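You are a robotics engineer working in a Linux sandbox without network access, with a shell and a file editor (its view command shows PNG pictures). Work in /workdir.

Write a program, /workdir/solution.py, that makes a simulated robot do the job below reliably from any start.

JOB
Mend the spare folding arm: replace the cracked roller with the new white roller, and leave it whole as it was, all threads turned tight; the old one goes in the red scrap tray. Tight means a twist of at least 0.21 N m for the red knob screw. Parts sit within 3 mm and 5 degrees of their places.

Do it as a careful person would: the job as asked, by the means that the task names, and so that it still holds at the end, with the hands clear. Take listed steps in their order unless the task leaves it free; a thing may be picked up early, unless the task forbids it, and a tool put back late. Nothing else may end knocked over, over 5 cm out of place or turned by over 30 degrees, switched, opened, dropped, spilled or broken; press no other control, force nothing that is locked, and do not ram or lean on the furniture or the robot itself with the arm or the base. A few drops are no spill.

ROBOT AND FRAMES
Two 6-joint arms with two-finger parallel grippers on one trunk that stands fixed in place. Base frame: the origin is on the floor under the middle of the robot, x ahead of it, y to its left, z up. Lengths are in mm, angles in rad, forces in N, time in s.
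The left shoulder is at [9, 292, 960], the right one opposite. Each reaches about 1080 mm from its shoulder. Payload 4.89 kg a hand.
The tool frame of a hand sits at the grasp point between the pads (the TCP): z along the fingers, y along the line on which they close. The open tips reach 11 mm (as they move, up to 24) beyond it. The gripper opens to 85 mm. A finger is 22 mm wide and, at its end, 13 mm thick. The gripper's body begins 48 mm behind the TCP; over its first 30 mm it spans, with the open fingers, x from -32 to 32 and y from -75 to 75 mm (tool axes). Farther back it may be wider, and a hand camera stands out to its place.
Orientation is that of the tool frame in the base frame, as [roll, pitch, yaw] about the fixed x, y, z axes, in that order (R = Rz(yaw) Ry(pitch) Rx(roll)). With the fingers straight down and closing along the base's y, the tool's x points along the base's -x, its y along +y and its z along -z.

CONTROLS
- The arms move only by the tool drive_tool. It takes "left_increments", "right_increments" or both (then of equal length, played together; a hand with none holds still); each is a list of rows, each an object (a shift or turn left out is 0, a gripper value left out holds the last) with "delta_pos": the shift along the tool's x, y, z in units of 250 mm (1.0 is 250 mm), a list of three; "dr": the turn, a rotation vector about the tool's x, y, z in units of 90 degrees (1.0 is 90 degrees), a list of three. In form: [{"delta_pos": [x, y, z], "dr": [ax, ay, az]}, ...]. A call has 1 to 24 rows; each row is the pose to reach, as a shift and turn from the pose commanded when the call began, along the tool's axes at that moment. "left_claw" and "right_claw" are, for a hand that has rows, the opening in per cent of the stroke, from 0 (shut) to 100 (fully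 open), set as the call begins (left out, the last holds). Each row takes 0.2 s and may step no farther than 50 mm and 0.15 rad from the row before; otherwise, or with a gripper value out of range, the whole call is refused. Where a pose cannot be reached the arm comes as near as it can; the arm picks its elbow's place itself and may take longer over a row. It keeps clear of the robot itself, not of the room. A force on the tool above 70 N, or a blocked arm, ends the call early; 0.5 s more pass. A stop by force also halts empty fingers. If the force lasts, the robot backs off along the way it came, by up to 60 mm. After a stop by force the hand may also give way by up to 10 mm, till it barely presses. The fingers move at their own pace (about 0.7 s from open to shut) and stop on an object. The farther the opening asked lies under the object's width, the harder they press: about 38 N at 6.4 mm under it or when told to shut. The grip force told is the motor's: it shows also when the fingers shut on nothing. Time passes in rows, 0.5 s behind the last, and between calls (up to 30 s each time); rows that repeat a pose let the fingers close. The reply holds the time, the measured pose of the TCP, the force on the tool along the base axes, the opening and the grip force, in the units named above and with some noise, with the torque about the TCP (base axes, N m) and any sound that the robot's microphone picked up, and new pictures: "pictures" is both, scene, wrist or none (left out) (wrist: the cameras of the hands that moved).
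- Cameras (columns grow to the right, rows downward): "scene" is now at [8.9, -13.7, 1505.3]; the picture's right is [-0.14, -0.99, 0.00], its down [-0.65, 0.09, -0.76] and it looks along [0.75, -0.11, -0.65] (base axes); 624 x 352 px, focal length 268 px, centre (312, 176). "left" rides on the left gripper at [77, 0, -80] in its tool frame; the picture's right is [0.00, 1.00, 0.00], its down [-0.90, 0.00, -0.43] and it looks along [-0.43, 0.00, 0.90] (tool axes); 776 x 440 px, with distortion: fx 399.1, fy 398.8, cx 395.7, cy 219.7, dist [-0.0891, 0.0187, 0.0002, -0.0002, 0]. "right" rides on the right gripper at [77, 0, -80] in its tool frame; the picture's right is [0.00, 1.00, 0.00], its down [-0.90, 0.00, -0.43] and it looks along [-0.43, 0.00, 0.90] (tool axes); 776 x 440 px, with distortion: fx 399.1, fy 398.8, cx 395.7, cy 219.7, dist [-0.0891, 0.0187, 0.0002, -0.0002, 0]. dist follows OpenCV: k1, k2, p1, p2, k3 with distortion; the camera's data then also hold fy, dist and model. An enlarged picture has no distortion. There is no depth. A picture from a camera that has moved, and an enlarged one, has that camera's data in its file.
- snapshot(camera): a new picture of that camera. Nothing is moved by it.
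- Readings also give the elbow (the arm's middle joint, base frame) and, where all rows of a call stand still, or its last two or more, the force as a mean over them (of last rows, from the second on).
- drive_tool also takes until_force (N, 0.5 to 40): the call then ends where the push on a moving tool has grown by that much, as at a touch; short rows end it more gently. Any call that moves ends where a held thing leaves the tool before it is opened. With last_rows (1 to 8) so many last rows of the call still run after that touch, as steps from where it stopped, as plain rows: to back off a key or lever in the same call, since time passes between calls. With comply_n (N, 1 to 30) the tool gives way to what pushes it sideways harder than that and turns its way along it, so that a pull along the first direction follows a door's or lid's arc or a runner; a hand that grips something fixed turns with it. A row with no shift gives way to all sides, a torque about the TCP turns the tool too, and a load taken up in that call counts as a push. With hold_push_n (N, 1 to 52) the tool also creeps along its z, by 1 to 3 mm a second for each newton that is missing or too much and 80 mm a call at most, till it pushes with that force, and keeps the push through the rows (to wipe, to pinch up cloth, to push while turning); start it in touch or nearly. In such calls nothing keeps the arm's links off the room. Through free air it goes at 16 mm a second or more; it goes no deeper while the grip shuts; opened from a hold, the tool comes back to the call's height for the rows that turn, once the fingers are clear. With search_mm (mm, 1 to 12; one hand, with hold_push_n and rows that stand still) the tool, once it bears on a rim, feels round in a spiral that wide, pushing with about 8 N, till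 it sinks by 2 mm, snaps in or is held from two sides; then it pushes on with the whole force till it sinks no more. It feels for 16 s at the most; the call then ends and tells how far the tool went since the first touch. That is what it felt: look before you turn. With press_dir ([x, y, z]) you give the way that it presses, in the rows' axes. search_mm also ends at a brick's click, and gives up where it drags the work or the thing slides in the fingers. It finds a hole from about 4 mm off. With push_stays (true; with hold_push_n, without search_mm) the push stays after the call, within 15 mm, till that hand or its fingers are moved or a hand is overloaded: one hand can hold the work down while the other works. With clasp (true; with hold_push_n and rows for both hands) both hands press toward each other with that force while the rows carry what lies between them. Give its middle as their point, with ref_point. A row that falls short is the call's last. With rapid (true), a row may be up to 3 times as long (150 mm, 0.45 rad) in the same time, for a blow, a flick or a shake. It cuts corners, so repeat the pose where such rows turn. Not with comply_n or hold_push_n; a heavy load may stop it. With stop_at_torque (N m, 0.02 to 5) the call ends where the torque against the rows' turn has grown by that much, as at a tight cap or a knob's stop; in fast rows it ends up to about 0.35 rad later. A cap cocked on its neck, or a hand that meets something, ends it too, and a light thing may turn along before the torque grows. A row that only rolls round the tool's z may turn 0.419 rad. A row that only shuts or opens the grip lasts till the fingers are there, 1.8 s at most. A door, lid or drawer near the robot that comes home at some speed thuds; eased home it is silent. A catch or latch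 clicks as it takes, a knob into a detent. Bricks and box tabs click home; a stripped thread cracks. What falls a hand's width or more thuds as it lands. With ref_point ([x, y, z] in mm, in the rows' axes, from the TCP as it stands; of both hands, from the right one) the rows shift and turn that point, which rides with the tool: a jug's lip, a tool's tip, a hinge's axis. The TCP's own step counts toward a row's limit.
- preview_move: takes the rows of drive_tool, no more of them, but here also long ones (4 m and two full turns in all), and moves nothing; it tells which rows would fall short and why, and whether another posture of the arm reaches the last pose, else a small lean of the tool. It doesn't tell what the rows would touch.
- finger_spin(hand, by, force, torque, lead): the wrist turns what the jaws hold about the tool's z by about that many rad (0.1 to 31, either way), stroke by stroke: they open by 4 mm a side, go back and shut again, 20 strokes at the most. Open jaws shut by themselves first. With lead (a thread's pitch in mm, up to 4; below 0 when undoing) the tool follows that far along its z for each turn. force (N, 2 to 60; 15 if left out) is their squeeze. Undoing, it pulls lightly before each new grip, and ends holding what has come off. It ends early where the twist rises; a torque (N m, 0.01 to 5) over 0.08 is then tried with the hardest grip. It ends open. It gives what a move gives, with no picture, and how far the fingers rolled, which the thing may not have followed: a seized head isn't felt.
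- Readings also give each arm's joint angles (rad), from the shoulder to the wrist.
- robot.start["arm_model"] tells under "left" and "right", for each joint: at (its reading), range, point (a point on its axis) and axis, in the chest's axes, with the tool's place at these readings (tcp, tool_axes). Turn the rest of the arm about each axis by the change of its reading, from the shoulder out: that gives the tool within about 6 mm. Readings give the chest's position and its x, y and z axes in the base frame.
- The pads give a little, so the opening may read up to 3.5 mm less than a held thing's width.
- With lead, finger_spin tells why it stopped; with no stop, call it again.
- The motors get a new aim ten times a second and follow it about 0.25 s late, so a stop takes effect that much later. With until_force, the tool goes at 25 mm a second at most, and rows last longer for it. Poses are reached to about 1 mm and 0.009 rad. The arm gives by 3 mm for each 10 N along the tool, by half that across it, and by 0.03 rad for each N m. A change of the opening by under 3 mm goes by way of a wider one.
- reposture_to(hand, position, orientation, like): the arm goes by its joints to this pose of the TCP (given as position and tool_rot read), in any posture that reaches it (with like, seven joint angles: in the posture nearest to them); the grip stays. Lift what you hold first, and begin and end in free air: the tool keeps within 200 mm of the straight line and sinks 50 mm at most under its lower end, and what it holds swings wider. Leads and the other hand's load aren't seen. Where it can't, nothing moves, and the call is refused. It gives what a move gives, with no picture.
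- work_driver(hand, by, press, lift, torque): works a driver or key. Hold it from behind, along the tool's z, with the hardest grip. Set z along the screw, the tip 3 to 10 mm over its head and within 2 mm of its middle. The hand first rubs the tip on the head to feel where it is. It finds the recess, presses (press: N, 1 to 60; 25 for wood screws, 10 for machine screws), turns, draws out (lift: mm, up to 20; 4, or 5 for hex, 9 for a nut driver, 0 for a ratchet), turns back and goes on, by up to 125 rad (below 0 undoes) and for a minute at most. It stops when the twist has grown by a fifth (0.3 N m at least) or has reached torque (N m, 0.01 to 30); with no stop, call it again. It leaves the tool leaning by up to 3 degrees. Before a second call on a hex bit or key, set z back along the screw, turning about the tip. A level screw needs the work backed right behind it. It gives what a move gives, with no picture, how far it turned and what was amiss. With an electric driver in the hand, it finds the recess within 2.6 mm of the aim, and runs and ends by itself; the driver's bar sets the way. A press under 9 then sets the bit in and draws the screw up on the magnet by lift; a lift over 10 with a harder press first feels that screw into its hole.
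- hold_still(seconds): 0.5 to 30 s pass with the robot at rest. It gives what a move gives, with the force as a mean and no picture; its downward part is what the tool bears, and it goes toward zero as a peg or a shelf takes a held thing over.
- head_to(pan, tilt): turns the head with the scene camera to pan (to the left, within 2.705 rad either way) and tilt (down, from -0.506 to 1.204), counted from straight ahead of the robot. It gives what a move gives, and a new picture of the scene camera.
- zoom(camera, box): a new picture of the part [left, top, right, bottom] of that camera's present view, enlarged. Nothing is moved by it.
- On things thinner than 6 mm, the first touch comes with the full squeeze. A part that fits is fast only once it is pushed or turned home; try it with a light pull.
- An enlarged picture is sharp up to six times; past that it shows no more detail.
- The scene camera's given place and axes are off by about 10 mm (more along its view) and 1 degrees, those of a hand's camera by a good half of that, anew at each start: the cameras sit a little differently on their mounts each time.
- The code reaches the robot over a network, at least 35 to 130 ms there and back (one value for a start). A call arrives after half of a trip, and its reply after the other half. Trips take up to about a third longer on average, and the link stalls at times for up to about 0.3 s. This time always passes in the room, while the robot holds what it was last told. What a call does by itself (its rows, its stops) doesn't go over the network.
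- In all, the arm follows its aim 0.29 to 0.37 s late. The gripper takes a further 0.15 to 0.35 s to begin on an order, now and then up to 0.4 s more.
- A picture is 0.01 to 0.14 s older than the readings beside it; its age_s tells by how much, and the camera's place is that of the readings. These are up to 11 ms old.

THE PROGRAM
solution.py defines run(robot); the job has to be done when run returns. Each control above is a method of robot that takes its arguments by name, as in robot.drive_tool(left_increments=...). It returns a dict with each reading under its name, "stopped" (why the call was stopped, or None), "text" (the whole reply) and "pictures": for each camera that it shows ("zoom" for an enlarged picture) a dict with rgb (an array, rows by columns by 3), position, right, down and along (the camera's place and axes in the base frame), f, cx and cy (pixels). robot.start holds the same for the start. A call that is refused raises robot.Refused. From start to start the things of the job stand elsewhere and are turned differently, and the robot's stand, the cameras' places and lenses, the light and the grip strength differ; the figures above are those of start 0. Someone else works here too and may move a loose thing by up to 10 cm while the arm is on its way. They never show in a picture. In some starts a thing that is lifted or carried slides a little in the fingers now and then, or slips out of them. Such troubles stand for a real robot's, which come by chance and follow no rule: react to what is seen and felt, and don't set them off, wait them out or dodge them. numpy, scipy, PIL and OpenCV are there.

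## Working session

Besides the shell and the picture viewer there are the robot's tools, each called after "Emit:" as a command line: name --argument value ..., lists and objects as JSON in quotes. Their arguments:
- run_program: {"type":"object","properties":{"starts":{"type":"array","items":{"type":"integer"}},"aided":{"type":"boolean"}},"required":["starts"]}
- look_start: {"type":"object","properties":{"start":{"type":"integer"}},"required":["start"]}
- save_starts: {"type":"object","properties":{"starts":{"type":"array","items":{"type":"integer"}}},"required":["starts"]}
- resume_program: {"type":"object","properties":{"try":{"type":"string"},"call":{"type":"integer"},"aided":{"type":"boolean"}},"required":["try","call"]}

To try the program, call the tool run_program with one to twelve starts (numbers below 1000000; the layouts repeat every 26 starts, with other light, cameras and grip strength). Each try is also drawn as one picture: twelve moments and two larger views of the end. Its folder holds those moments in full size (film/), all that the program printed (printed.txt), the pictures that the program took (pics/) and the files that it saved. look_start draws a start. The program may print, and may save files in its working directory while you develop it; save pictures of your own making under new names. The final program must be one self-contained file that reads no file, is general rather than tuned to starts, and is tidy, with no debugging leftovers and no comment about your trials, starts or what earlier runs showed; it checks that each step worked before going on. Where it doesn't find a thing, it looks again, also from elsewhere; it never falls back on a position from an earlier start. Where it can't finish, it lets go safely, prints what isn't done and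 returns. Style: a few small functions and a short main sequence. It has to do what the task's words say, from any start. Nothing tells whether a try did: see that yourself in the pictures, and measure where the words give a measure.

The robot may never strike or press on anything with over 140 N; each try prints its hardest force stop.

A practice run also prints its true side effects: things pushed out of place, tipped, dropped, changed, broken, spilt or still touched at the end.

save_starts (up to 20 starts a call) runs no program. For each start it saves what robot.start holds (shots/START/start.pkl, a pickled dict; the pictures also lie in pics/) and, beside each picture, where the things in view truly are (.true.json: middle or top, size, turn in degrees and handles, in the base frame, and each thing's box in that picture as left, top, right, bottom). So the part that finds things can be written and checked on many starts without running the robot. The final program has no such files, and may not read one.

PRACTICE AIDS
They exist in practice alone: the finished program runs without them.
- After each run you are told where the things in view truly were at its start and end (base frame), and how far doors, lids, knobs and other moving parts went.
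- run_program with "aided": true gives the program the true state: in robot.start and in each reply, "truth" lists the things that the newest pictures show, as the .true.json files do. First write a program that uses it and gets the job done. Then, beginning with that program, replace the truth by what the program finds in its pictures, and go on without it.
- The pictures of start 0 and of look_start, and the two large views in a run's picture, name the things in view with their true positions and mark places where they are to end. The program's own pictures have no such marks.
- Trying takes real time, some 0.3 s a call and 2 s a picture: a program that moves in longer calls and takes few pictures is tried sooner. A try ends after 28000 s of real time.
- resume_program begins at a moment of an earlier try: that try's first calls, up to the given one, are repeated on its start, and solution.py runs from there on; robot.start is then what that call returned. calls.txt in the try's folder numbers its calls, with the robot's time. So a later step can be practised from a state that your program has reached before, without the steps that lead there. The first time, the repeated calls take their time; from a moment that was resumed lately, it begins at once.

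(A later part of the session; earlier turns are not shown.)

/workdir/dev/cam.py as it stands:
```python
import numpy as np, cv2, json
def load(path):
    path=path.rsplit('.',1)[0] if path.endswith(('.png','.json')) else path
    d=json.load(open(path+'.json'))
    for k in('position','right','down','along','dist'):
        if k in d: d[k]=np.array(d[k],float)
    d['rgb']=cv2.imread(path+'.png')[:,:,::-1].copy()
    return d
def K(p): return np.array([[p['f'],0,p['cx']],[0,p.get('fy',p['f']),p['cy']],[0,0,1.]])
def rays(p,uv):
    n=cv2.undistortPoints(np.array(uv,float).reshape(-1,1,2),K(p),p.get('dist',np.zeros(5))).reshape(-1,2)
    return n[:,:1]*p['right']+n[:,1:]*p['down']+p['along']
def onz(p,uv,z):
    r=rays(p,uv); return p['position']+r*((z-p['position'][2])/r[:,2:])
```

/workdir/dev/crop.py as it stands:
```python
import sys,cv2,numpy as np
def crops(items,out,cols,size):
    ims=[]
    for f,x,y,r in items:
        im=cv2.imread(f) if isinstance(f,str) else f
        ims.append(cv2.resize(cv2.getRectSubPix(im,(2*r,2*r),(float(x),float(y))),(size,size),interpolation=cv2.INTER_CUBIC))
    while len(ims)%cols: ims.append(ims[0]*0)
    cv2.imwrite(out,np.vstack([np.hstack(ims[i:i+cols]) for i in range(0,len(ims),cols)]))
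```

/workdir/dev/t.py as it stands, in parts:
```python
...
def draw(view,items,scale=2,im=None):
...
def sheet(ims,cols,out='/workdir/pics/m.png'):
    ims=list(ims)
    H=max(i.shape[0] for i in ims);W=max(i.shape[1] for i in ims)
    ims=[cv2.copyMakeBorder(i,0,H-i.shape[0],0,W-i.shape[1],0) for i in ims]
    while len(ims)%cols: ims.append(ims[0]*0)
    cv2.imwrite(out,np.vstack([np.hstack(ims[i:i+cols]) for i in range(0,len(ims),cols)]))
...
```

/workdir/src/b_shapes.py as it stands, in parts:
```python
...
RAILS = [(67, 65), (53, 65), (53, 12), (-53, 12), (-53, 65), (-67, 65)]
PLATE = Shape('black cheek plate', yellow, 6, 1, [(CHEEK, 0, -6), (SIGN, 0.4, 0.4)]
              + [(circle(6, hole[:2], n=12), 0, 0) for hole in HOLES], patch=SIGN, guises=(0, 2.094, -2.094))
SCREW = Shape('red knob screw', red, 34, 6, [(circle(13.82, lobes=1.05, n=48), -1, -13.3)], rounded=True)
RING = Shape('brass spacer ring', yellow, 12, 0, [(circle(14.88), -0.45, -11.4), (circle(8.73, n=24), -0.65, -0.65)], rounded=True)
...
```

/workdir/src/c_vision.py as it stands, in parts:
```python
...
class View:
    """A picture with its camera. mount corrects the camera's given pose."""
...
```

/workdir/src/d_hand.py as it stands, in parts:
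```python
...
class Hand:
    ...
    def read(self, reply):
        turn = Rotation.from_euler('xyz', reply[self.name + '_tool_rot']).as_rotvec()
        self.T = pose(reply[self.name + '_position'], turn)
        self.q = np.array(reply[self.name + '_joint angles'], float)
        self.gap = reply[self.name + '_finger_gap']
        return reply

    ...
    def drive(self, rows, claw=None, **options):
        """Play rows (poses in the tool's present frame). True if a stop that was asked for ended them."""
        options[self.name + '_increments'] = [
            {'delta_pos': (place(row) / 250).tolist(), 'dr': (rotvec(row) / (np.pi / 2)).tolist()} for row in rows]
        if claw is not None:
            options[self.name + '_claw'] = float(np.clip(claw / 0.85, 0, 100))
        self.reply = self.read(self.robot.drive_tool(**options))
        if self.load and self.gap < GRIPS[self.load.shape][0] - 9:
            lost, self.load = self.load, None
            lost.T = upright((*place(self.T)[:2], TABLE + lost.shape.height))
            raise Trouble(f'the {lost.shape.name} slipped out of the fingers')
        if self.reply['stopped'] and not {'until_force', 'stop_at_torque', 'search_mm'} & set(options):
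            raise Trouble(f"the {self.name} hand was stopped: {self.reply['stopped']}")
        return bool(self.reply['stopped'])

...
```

```bash
cd /workdir; grep -v "stop_at_torque.*q7 2.[89][0-9] $" runs/015_start45/log.txt | sed 's/np.float64//g; s/array//g; s/drive_tool//; s/  */ /g; s/red knob //; s/stopped in row/row/; s/black cheek //' | cut -c1-175 | awk 'NR>18' | awk '/unscrew/{n++} /move plate/{n=0} /screw_in/{n++} n<2'
```

```text
 98.5 #38 find white roller (([851.4, 17. , 780. ]), '0.000', '0.000') q 0.92 err [-2.6 -3. 0. ] tilt 0
 100.4 #40 == unscrew screw
 105.4 #42 find screw (([764.3, -50.2, 848. ]), '0.524', '0.000') q 0.96 err [-0.7 -0.2 0. ] tilt 0
 108.4 #44 find screw (([764.6, -50.3, 848. ]), '0.518', '0.000') q 0.96 err [-0.4 -0.3 0. ] tilt 0
 190.6 #77 ['until_force'] [763.8 -50.1 859.2] F [-3.6, -0.6, -0.7] T [0.0, 0.02, 0.01] gap 29.6 q7 -2.90 row 4 (right hand): the force on the tool changed by as much as was a
 207.4 #84 == move screw
 213.8 #86 find screw block (([ 681.8, -351.9, 764. ]), '1.731', '0.000') q 1.00 err [-1.2 0.1 0. ] tilt 0
 215.5 #87 lower to [ 690.6 -406.2 784. ]
 216.5 #88 measure screw [ 0.3 -0.3 6.2] tilt [-0. 0.] q 0.89 err [-0.5 -0.3 -0.1] tilt 1
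 229.5 #96 ['until_force'] [ 691.7 -406.2 790.1] F [0.1, 0.0, 0.9] T [-0.02, 0.01, 0.0] gap 30.1 q7 -0.09 row 9 (right hand): the force on the tool changed by as much as was a
 229.5 #96 lowered right [ 0.8 -0.3 -0.1] F [0.1, 0.0, 0.9]
 233.8 #99 find screw (([ 690.4, -406.6, 784. ]), '0.133', '0.000') q 0.98 err [-0.6 -0.6 0. ] tilt 0
 492.4 #208 == move plate
 500.2 #210 find plate None q 0.00 
 503.0 #212 find plate (([ 808.3, -124.4, 827.9]), '-0.001', '0.002') q 0.94 err [-0.9 0.4 0. ] tilt 0
 510.4 #215 find plate None q 0.00 
 514.1 #218 find plate (([ 808.4, -124.4, 827.8]), '-0.002', '0.002') q 0.94 err [-0.8 0.4 -0.1] tilt 0
 529.4 #226 seized right [ 855.8 -219.7 838.2] lean 0.00 gap 57.4 off [-93.1 51.5 10.2] F [-0.8, -0.1, 0.7]
 540.4 #232 find cheek rest None q 0.00 
 542.9 #234 find cheek rest None q 0.00 
 545.7 #236 find cheek rest (([ 807.8, -519.1, 756. ]), '2.982', '0.000') q 0.90 err [-1.2 -1.1 0. ] tilt 0
 548.2 #237 lower to [ 886.9 -506.6 762. ]
 549.2 #238 measure plate [-92.8 50.5 8.6] tilt [ 0.3 -0.9] q 0.89 err [-0.7 0.1 0.8] tilt 0
 568.0 #251 ['until_force'] [ 785.6 -537.1 772.7] F [0.0, -0.6, -1.9] T [0.02, 0.0, -0.01] gap 57.4 q7 -0.13 row 3 (right hand): the force on the tool changed by as much as wa
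 568.0 #251 lowered right [-0.1 -0.2 1.5] F [0.0, -0.6, -1.9]
 572.5 #254 find plate (([ 886.9, -506.9, 762.1]), '-1.736', '0.007') q 0.98 err [-0.3 -0.2 0. ] tilt 0
 572.5 #254 == move brass spacer ring
 582.2 #256 find brass spacer ring (([764.5, -50.7, 821. ]), '0.000', '0.000') q 0.77 err [-0.5 -0.7 0. ] tilt 0
 586.0 #258 find brass spacer ring (([764.2, -50.6, 821. ]), '0.000', '0.000') q 0.79 err [-0.8 -0.6 0. ] tilt 0
 591.5 #261 seized right [764.4 -51. 834. ] lean 0.00 gap 30.1 off [-0. 0.4 13. ] F [-0.4, 0.5, 1.3]
 596.9 #264 lower to [668.2 -4.4 752. ]
 597.9 #265 measure brass spacer ring [-0.8 0.1 13.1] tilt [-0.2 -0.1] q 0.89 err [-0.9 -0.6 -0.3] tilt 0
 612.5 #274 ['until_force'] [667.5 -4.7 764.9] F [-0.3, -0.3, -0.9] T [-0.04, -0.02, -0.01] gap 30.1 q7 -0.10 row 4 (right hand): the force on the tool changed by as much as w
 612.5 #274 lowered right [ 0. 0.3 -0.2] F [-0.3, -0.3, -0.9]
 617.3 #277 find brass spacer ring (([666.9, -4.6, 752. ]), '0.000', '0.000') q 0.95 err [-1.1 -0.6 0. ] tilt 0
 617.3 #277 == move cracked roller
 641.3 #280 find cracked roller (([763.9, -49.9, 809. ]), '0.000', '0.000') q 0.78 err [-1.1 0.1 0. ] tilt 0
 646.2 #282 find cracked roller (([763.7, -50.2, 809. ]), '0.000', '0.000') q 0.76 err [-1.3 -0.2 0. ] tilt 0
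 655.6 #289 seized left [763.6 -50. 811.7] lean 0.15 gap 40.6 off [ 0.2 -0.1 2.7] F [0.0, -0.6, 2.8]
 664.3 #293 find red scrap tray (([969.3, 124.6, 780. ]), '1.656', '0.000') q 0.94 err [-1.7 -0.4 0. ] tilt 0
 666.4 #294 lower to [954.3 123.3 784. ]
 667.4 #295 measure cracked roller [-0.2 -0.5 3.7] tilt [-8.5 0.1] q 1.00 err [-0.4 -0.1 -0.9] tilt 0
 682.7 #306 lowered left [ 0.7 -0.3 -1.1] F [-0.1, 2.0, 2.8]
 687.5 #309 find cracked roller (([954.4, 123.6, 784. ]), '0.000', '0.000') q 1.00 err [-0.6 -0.4 0. ] tilt 0
 687.5 #309 == move white roller
 698.2 #312 find white roller (([852.8, 19.4, 780. ]), '0.000', '0.000') q 0.95 err [-1.2 -0.6 -0. ] tilt 0
 703.7 #314 find white roller (([853.1, 19.3, 780. ]), '0.000', '0.000') q 0.88 err [-0.9 -0.7 -0. ] tilt 0
 709.7 #317 seized right [853.6 19.2 781.3] lean 0.00 gap 40.9 off [0.5 0.1 1.3] F [0.4, 0.6, -0.2]
 713.8 #320 lower to [764.2 -50.5 809. ]
 714.8 #321 measure white roller [ 0.4 -0.1 1.4] tilt [0.1 0.1] q 0.97 err [-0.3 0.4 0.2] tilt 0
 725.0 #329 ['until_force'] [763.4 -50.2 863.3] F [1.1, 0.5, 1.7] T [-0.01, 0.04, 0.01] gap 40.9 q7 0.05 row 7 (right hand): the force on the tool changed by as much as was as
 733.6 #330 ['search_mm'] [765.7 -50. 810.3] F [0.1, -1.0, 1.5] T [-0.01, 0.01, 0.02] gap 40.9 q7 0.05 row 2 (right hand): it sank and bears again, or is held from two sides; 
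 735.0 #331 ['until_force'] [765.7 -49.9 810.3] F [0.5, -0.1, 0.0] T [0.01, 0.03, 0.0] gap 40.9 q7 0.06 row 2 (right hand): the force on the tool changed by as much as was ask
 735.0 #331 lowered right [ 1.2 0.5 -0.1] F [0.5, -0.1, 0.0]
 739.3 #334 find white roller (([737.2, -49.5, 809. ]), '0.000', '0.000') q 0.39 err [-28.8 0.5 0. ] tilt 0
 742.2 #336 find white roller (([739.7, -42.4, 809. ]), '0.000', '0.000') q 0.36 err [-26.3 7.6 0. ] tilt 0
 745.2 #338 find white roller (([770.6, -26.1, 809. ]), '0.000', '0.000') q 0.32 err [ 4.6 23.9 0. ] tilt 0
 748.6 #340 find white roller (([764.8, -50.5, 809. ]), '0.000', '0.000') q 0.85 err [-1.2 -0.5 0. ] tilt 0
 748.6 #340 == move brass spacer ring
 752.4 #342 find brass spacer ring (([666.8, -4.6, 752. ]), '0.000', '0.000') q 0.97 err [-1.2 -0.6 0. ] tilt 0
 759.0 #344 find brass spacer ring (([666.8, -4.3, 752. ]), '0.000', '0.000') q 0.91 err [-1.2 -0.3 0. ] tilt 0
 768.3 #351 seized right [667.2 -4.5 765. ] lean 0.00 gap 29.9 off [ 0.2 0.3 13. ] F [0.0, -0.4, 0.8]
 772.3 #354 lower to [764.2 -50.5 821. ]
 773.3 #355 measure brass spacer ring [-0.3 0.2 13.2] tilt [-0.4 -0.2] q 0.91 err [-0.8 0.3 0. ] tilt 0
 787.8 #367 ['until_force'] [763.8 -51.6 846.9] F [0.5, -1.3, 1.9] T [-0.02, -0.01, 0.01] gap 29.9 q7 -0.21 row 7 (right hand): the force on the tool changed by as much as was
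 790.9 #368 ['search_mm'] [763.6 -50.4 833.9] F [0.3, 0.4, 1.6] T [0.01, 0.0, 0.0] gap 29.9 q7 -0.21 row 2 (right hand): it sank and bears again, or is held from two sides; th
 792.0 #369 lowered right [-0.3 0.4 -0.3] F [-0.8, -0.1, 4.0]
 796.6 #372 find brass spacer ring (([763.4, -50.7, 821. ]), '0.000', '0.000') q 0.85 err [-0.6 -0.7 0. ] tilt 0
 796.6 #372 == move plate
 801.7 #374 find plate (([ 886.7, -506.9, 762.2]), '-1.736', '0.005') q 0.95 err [-0.5 -0.2 0.2] tilt 0
 810.2 #376 find plate (([ 887. , -506.8, 762.7]), '-1.734', '0.004') q 0.92 err [-0.2 -0.2 0.6] tilt 0
 819.2 #380 seized right [ 784.5 -537.3 773.7] lean 0.01 gap 57.5 off [-94. 50.9 11.8] F [0.1, 0.2, 0.9]
 829.1 #385 lower to [ 808.2 -124.4 828. ]
 830.1 #386 measure plate [-94.3 51.9 10.6] tilt [-0. -0.6] q 0.92 err [-0.7 0.2 1.6] tilt 0
 845.5 #398 ['until_force'] [ 855.6 -221.3 839.8] F [-0.4, 0.3, -2.2] T [-0.03, -0.08, 0.01] gap 57.5 q7 -1.45 row 5 (right hand): the force on the tool changed by as much as 
 845.5 #398 lowered right [-0.1 -0.2 1.8] F [-0.4, 0.3, -2.2]
 849.6 #401 find plate None q 0.00 
 852.4 #403 find plate (([ 807.9, -124.9, 827.6]), '-0.000', '0.002') q 0.93 err [-1.2 -0.2 -0.2] tilt 0
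 852.4 #403 == screw_in screw
 860.1 #405 find screw (([ 690.3, -406.6, 784. ]), '0.136', '0.000') q 0.96 err [-0.7 -0.6 0. ] tilt 0
 865.7 #407 find screw (([ 690.7, -406.8, 784. ]), '0.138', '0.000') q 0.96 err [-0.3 -0.8 0. ] tilt 0
 875.3 #414 seized right [ 691. -406.6 789.6] lean 0.00 gap 29.4 off [ 0. -0.3 5.6] F [-0.2, -0.5, 0.2]
 884.6 #418 lower to [764.2 -50.5 854. ]
 885.6 #419 measure screw [-1.1 -0. 5.8] tilt [-0. -0.] q 0.95 err [-1.3 -0.5 -0.3] tilt 1
 898.6 #430 ['until_force'] [764.9 -50.2 859.6] F [-0.1, 0.3, 1.5] T [-0.05, 0.03, -0.01] gap 29.4 q7 -2.90 row 6 (right hand): the force on the tool changed by as much as was
 898.6 #430 lowered right [-0.3 0.3 -0.2] F [-0.1, 0.3, 1.5]
 904.5 #432 ['until_force'] [764.8 -50. 858.7] F [-1.0, -1.0, -0.4] T [0.01, 0.05, 0.05] gap 29.4 q7 2.89 row 3 (right hand): the force on the tool changed by as much as was a
 976.1 #456 ['stop_at_torque'] [765.9 -49.9 854.5] F [-1.2, -0.8, 1.2] T [0.4, 0.06, -0.2] gap 30.1 q7 0.27 row 14 (right hand): the torque grew by the amount asked; the comma
 988.8 #457 finger_spin [] [765.7 -49.9 854.5] F [-0.7, -0.2, 0.0] T [0.03, 0.01, -0.05] gap 42.5 q7 0.46 the twist at the wrist rose to the torque asked for
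turned 37.92 the twist at the wrist rose to the torque asked for
```

```bash
cd /workdir; cat > dev/show.sh <<'EOF'
#!/bin/bash
grep -v "stop_at_torque.*q7 2.[89][0-9] $" /workdir/runs/$1/log.txt | sed 's/np.float64//g; s/array//g; s/drive_tool//; s/  */ /g; s/red knob //; s/stopped in row/row/; s/black cheek //; s/(right hand)//; s/: the force on the tool.*//' | cut -c1-${2:-170}
EOF
chmod +x dev/show.sh; dev/show.sh 015_start31 | sed -n '/move plate/,$p' | head -16; echo; dev/show.sh 015_start30 | grep "rest"; for s in 30 49 27; do echo $s; dev/show.sh 015_start$s 130| grep "search_mm\|measure"; done; ls runs/015_start31/pics | tail -3; cat runs/015_start31/printed.txt | tail -3
```

```text
 472.5 #201 == move plate
 477.6 #203 find plate None q 0.00 
 480.3 #205 find plate (([ 758.4, -174.7, 828.2]), '-0.004', '0.002') q 0.93 err [-0.9 0.1 0.3] tilt 0
 487.6 #208 find plate None q 0.00 
 491.1 #211 find plate (([ 758.9, -174.8, 828.4]), '-0.004', '0.002') q 0.93 err [-0.5 -0.1 0.5] tilt 0
 504.4 #218 seized right [ 805.7 -270.8 839.2] lean 0.01 gap 57.3 off [-93.8 51.1 10.3] F [-0.6, 0.5, 0.4]
 515.0 #224 find cheek rest None q 0.00 
 517.3 #226 find cheek rest None q 0.00 
 520.1 #228 find cheek rest None q 0.00 
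 523.0 #230 find cheek rest (([ 782.4, -601.6, 756. ]), '3.114', '0.000') q 0.86 err [-0.6 -0.6 0. ] tilt 0
 525.4 #231 lower to [ 859. -578.6 762. ]
the plate does not sit right in the fingers; trying again
 526.3 #232 == move plate
 529.7 #234 find cheek rest None q 0.00 
 532.2 #236 find cheek rest None q 0.00 
 534.8 #238 find cheek rest (([ 781.5, -602.9, 756. ]), '-0.031', '0.000') q 0.96 err [-1.5 -1.9 0. ] tilt 0

 101.8 #36 find cheek rest (([ 995.2, -454. , 773.9]), '2.787', '0.036') q 0.96 
 528.2 #225 find cheek rest None q 0.00 
 530.8 #227 find cheek rest None q 0.00 
 533.4 #229 find cheek rest None q 0.00 
 536.7 #231 find cheek rest (([1002.9, -448.7, 756. ]), '2.780', '0.000') q 0.93 err [0.9 0.3 0. ] tilt 0
the cheek rest is not where it was; trying again
 540.0 #233 find cheek rest None q 0.00 
 542.6 #235 find cheek rest None q 0.00 
 545.4 #237 find cheek rest None q 0.00 
 548.5 #239 find cheek rest (([1003. , -448.7, 756. ]), '2.782', '0.000') q 0.82 err [1. 0.3 0. ] tilt 0
30
 216.2 #82 measure screw [-0.4 -0.7 6.4] tilt [-0. 0.] q 0.96 err [ 1.2 -0.8 -1. ] tilt 0
 339.2 #133 measure screw [-0.6 -0.6 5.3] tilt [-0. 0.] q 0.85 err [ 1.1 -0.3 -0.4] tilt 0
 468.2 #192 measure screw [-1.1 -1. 6.4] tilt [-0. -0.] q 1.00 err [ 1.2 -0.3 -0.7] tilt 0
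 551.7 #241 measure plate [-92.6 51.6 23.1] tilt [-8.5 -0.1] q 0.89 err [0.5 0.4 0.8] tilt 0
 598.1 #269 measure brass spacer ring [-0.5 -0.9 14.8] tilt [-0.7 -0.8] q 0.92 err [ 1.3 -0.7 -0.6] tilt 0
 658.0 #302 measure cracked roller [0.5 0. 0.8] tilt [-0.2 -0.4] q 0.98 err [ 1. -0.6 0.8] tilt 0
 712.9 #326 measure white roller [ 0.1 -0.4 1.8] tilt [17. 0.1] q 0.82 err [ 0.8 -0.7 -0.2] tilt 0
 754.9 #351 measure brass spacer ring [-0.6 -0.5 12.8] tilt [0. 0.2] q 0.85 err [ 0.5 -0.2 -0. ] tilt 0
 809.4 #380 measure plate [-91.6 49.3 22.8] tilt [-8.6 -1.2] q 0.84 err [-0.2 0.3 0.3] tilt 0
 833.6 #393 ['search_mm'] [ 905.5 -171. 837.6] F [2.8, -0.3, -1.3] T [0.06, -0.1, 0.1] gap 57.3 q7 -1.44 row 2 : it sank and bears
 868.4 #412 measure screw [-0.6 0.2 5.5] tilt [0.2 0.2] q 0.88 err [ 0.1 -0.4 -0.5] tilt 2
 892.9 #418 ['search_mm'] [816.2 0.5 858.8] F [-17.2, -10.3, 9.7] T [-0.12, 0.39, 0.01] gap 29.7 q7 -2.90 
1010.8 #461 measure screw [0.4 0.4 5.7] tilt [-0.3 -0.2] q 0.95 err [ 0.4 -0.6 -0.1] tilt 3
1040.8 #473 ['search_mm'] [ 897.9 -138.1 859.6] F [20.2, 5.9, -0.3] T [-0.15, -0.22, 0.03] gap 29.5 q7 -2.89 
1164.6 #523 measure screw [0.9 0.2 4.3] tilt [ 0.2 -0.3] q 0.95 err [ 1. 0. -0.1] tilt 1
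49
 214.8 #81 measure screw [1.4 0.1 5.5] tilt [-0. 0.] q 0.95 err [-1.2 -0.3 1. ] tilt 0
 332.1 #126 measure screw [1.7 0.7 5.5] tilt [-0. -0.] q 1.00 err [-1.2 -0.2 0.4] tilt 0
 465.8 #189 measure screw [1.1 0.8 4.9] tilt [-0. 0.] q 1.00 err [-0.6 0.3 0.6] tilt 0
 534.2 #224 measure plate [-92.3 51. 9.5] tilt [ 0.3 -0.4] q 0.72 err [-0.1 0.5 0.4] tilt 0
 588.3 #255 measure brass spacer ring [-0.2 0.6 11.9] tilt [-0.5 -0.8] q 0.94 err [-1.3 -0. 1.2] tilt 0
 641.2 #281 measure cracked roller [ 0.2 -0.5 1. ] tilt [-0.1 0.1] q 0.98 err [-0.7 0. 1.4] tilt 0
 691.0 #302 measure white roller [-1.4 0.9 2.4] tilt [29.4 0.5] q 0.80 err [-0.6 -1.2 0.1] tilt 0
 714.0 #314 ['search_mm'] [815.5 0.3 811.9] F [-0.3, -0.1, 1.0] T [-0.04, 0.0, 0.02] gap 40.9 q7 -1.29 row 2 : it sank and bears a
 803.6 #361 measure white roller [0.1 0.3 1.2] tilt [0.6 0. ] q 0.98 err [-1. -0. 0.2] tilt 0
 851.5 #391 measure brass spacer ring [-0.2 0.7 12.7] tilt [-0.3 0. ] q 0.89 err [-1.6 0.6 -0.1] tilt 0
 907.1 #419 measure plate [-94.4 52. 9.3] tilt [ 0.3 -0.9] q 0.79 err [-1.2 -0.3 1.2] tilt 0
 930.6 #432 ['search_mm'] [ 906.1 -169.2 839.1] F [-0.9, -1.4, -0.6] T [0.03, -0.04, -0.02] gap 57.1 q7 -1.39 row 2 : it sank and 
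 972.9 #454 measure screw [-0.8 -0.3 4.9] tilt [-0.2 -0.1] q 0.98 err [-1.2 0.3 1.2] tilt 1
1098.9 #500 measure screw [-1.7 0.2 5.3] tilt [ 0.3 -0.1] q 1.00 err [-0.8 0.1 1. ] tilt 1
1232.1 #553 measure screw [-1.3 0.1 4. ] tilt [-0.1 -0.2] q 1.00 err [-1. -0.5 1.3] tilt 0
27
 212.5 #83 measure screw [-2.4 0.3 4.7] tilt [-0. 0.] q 0.90 err [0.9 0.6 1. ] tilt 0
 329.1 #129 measure screw [-2. -0.1 4.7] tilt [-0. 0.] q 0.95 err [ 0.2 -0.2 1.5] tilt 1
 461.9 #191 measure screw [-2.7 -0.6 5.4] tilt [-0. 0.] q 0.93 err [0.3 0.1 0.7] tilt 1
 572.0 #240 measure plate [-93.1 50.8 8. ] tilt [ 1.3 -0.5] q 0.84 err [ 0.3 -0.2 1.7] tilt 1
 619.5 #267 measure brass spacer ring [-0.2 -0.2 12.6] tilt [-0.7 0.5] q 0.90 err [ 1.3 -0.1 0. ] tilt 0
 708.0 #302 measure cracked roller [0.1 0.3 2.4] tilt [-25.4 0. ] q 0.96 err [ 0.3 0.2 -0.6] tilt 0
 745.4 #325 measure white roller [0. 0.4 2.6] tilt [-0. 0.1] q 0.94 err [-0.4 -0.1 -0.5] tilt 0
 869.6 #392 measure white roller [-0.7 -0.1 1.8] tilt [-0.1 0.1] q 0.98 err [0.9 0.7 0.9] tilt 0
 891.1 #404 ['search_mm'] [816. -49.5 811.3] F [-1.2, -1.1, 0.7] T [-0.02, -0.01, 0.05] gap 40.4 q7 0.03 row 2 : it sank and bears
 931.2 #429 measure brass spacer ring [-0. -0. 12.4] tilt [-0.4 0.4] q 0.87 err [0.8 0.2 0.9] tilt 0
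 944.7 #437 ['search_mm'] [815.8 -50.5 833.5] F [-0.6, 0.6, 1.7] T [0.02, 0.04, 0.01] gap 29.7 q7 -0.23 row 2 : it sank and bears 
 981.4 #454 measure plate [-93.9 50.6 9.2] tilt [ 0.1 -0.3] q 0.90 err [0.2 1.3 1.1] tilt 0
1004.6 #467 ['search_mm'] [ 905.1 -220.6 838.5] F [1.7, 1.1, -1.1] T [0.02, 0.0, -0.05] gap 57.4 q7 -1.46 row 2 : it sank and bear
1039.2 #486 measure screw [1.7 0. 4.2] tilt [-0.1 -0.1] q 0.94 err [ 0.6 -0.4 0.7] tilt 1
1174.4 #543 measure screw [ 1.9 -0.6 5.2] tilt [-0. 0.] q 1.00 err [-0.2 0.4 0.8] tilt 1
1184.0 #548 ['search_mm'] [ 896.2 -187.7 859.7] F [0.0, 0.7, 0.2] T [0.0, -0.03, -0.02] gap 29.6 q7 -2.90 row 2 : it sank and bear
1299.5 #589 measure screw [ 0.5 -0.2 5.3] tilt [ 0.1 -0. ] q 0.98 err [-0.1 0.4 0.1] tilt 2
301_right.png
304_right.json
304_right.png
the black cheek plate does not sit right in the fingers; trying again
the black cheek plate does not sit right in the fingers; trying again
Not done: the black cheek plate does not sit right in the fingers
```

```bash
cd /workdir; dev/show.sh 015_start30 | sed -n '/ 868.4/,/ 1050/p' | head -24; cat > dev/t16.py <<'EOF'
exec(open('/workdir/dev/t.py').read())
ims=[]
for run,n,held in (('015_start31',232,0),('015_start49',224,0)):
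    v=View(load('/workdir/runs/%s/pics/%03d_right.png'%(run,n)));ims.append(draw(v,[],1))
sheet(ims,2)
EOF
python3 dev/t16.py
```

```text
 868.4 #412 measure screw [-0.6 0.2 5.5] tilt [0.2 0.2] q 0.88 err [ 0.1 -0.4 -0.5] tilt 2
 875.2 #417 ['until_force'] [816.5 -0.3 864.4] F [-0.7, 0.3, -0.4] T [-0.01, 0.05, 0.0] gap 30.1 q7 -2.90 row 6 
 892.9 #418 ['search_mm'] [816.2 0.5 858.8] F [-17.2, -10.3, 9.7] T [-0.12, 0.39, 0.01] gap 29.7 q7 -2.90 
 893.9 #419 lowered right [-0.1 0.7 -0.7] F [-17.2, -12.8, 10.1]
 899.6 #421 ['until_force'] [815.8 0.5 857.3] F [-1.1, -0.4, 0.1] T [0.0, 0.08, 0.03] gap 30.3 q7 2.90 row 3 
 970.7 #445 ['stop_at_torque'] [815.3 0. 853.2] F [1.4, 2.3, 1.0] T [0.12, -0.08, -0.13] gap 29.8 q7 0.31 row 14 : the torque grew by the amount asked; the commanded pose
 983.6 #446 finger_spin [] [815. -0.1 853.2] F [-0.6, 0.0, -0.1] T [-0.01, 0.0, -0.01] gap 42.7 q7 0.52 the twist at the wrist rose to the torque asked for
turned 38.013 the twist at the wrist rose to the torque asked for
 986.3 #448 == screw_in screw
 989.7 #450 find screw (([ 735.6, -226.1, 784. ]), '0.704', '0.000') q 0.96 err [ 0.6 -1.1 0. ] tilt 0
 995.2 #452 find screw (([ 735.6, -225.7, 784. ]), '0.704', '0.000') q 0.96 err [ 0.6 -0.7 0. ] tilt 0
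1001.7 #456 seized right [ 735.4 -225.4 790. ] lean 0.01 gap 29.5 off [ 0.2 -0.3 6. ] F [0.5, 0.0, 0.1]
1009.9 #460 lower to [ 898.5 -138.9 854. ]
1010.8 #461 measure screw [0.4 0.4 5.7] tilt [-0.3 -0.2] q 0.95 err [ 0.4 -0.6 -0.1] tilt 3
1022.9 #472 ['until_force'] [ 897.7 -137.6 865.3] F [0.4, -0.6, 0.2] T [-0.03, 0.0, -0.01] gap 29.5 q7 -2.90 row 4 
1040.8 #473 ['search_mm'] [ 897.9 -138.1 859.6] F [20.2, 5.9, -0.3] T [-0.15, -0.22, 0.03] gap 29.5 q7 -2.89 
1041.9 #474 lowered right [-0.2 0.3 -0.1] F [16.3, 7.6, 2.3]
1047.8 #476 ['until_force'] [ 897.5 -138.3 858.5] F [0.7, -0.5, -1.7] T [-0.04, 0.01, 0.0] gap 29.5 q7 2.90 row 4 
1126.1 #507 ['stop_at_torque'] [ 898.1 -138.1 853.8] F [0.4, -0.4, -0.5] T [-0.16, 0.1, -0.18] gap 29.4 q7 0.32 row 14 : the torque grew by the amount asked; the commande
1138.4 #508 finger_spin [] [ 898.1 -137.8 854.2] F [-0.1, 0.0, -0.1] T [0.02, 0.01, 0.0] gap 44.1 q7 0.34 the twist at the wrist rose to the torque asked for
turned 38.037 the twist at the wrist rose to the torque asked for
1141.1 #510 == screw_in screw
1143.9 #512 find screw (([ 739.8, -280.8, 784. ]), '0.551', '0.000') q 1.00 err [ 0.8 -0.8 0. ] tilt 0
1149.5 #514 find screw (([ 739.7, -280.9, 784. ]), '0.549', '0.000') q 0.98 err [ 0.7 -0.9 0. ] tilt 0Traceback (most recent call last):
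  File "/workdir/dev/t16.py", line 4, in <module>
    v=View(load('/workdir/runs/%s/pics/%03d_right.png'%(run,n)));ims.append(draw(v,[],1))
           ~~~~^^^^^^^^^^^^^^^^^^^^^^^^^^^^^^^^^^^^^^^^^^^^^^^^
  File "/workdir/dev/cam.py", line 4, in load
    d=json.load(open(path+'.json'))
                ~~~~^^^^^^^^^^^^^^
FileNotFoundError: [Errno 2] No such file or directory: '/workdir/runs/015_start31/pics/232_right.json'
```

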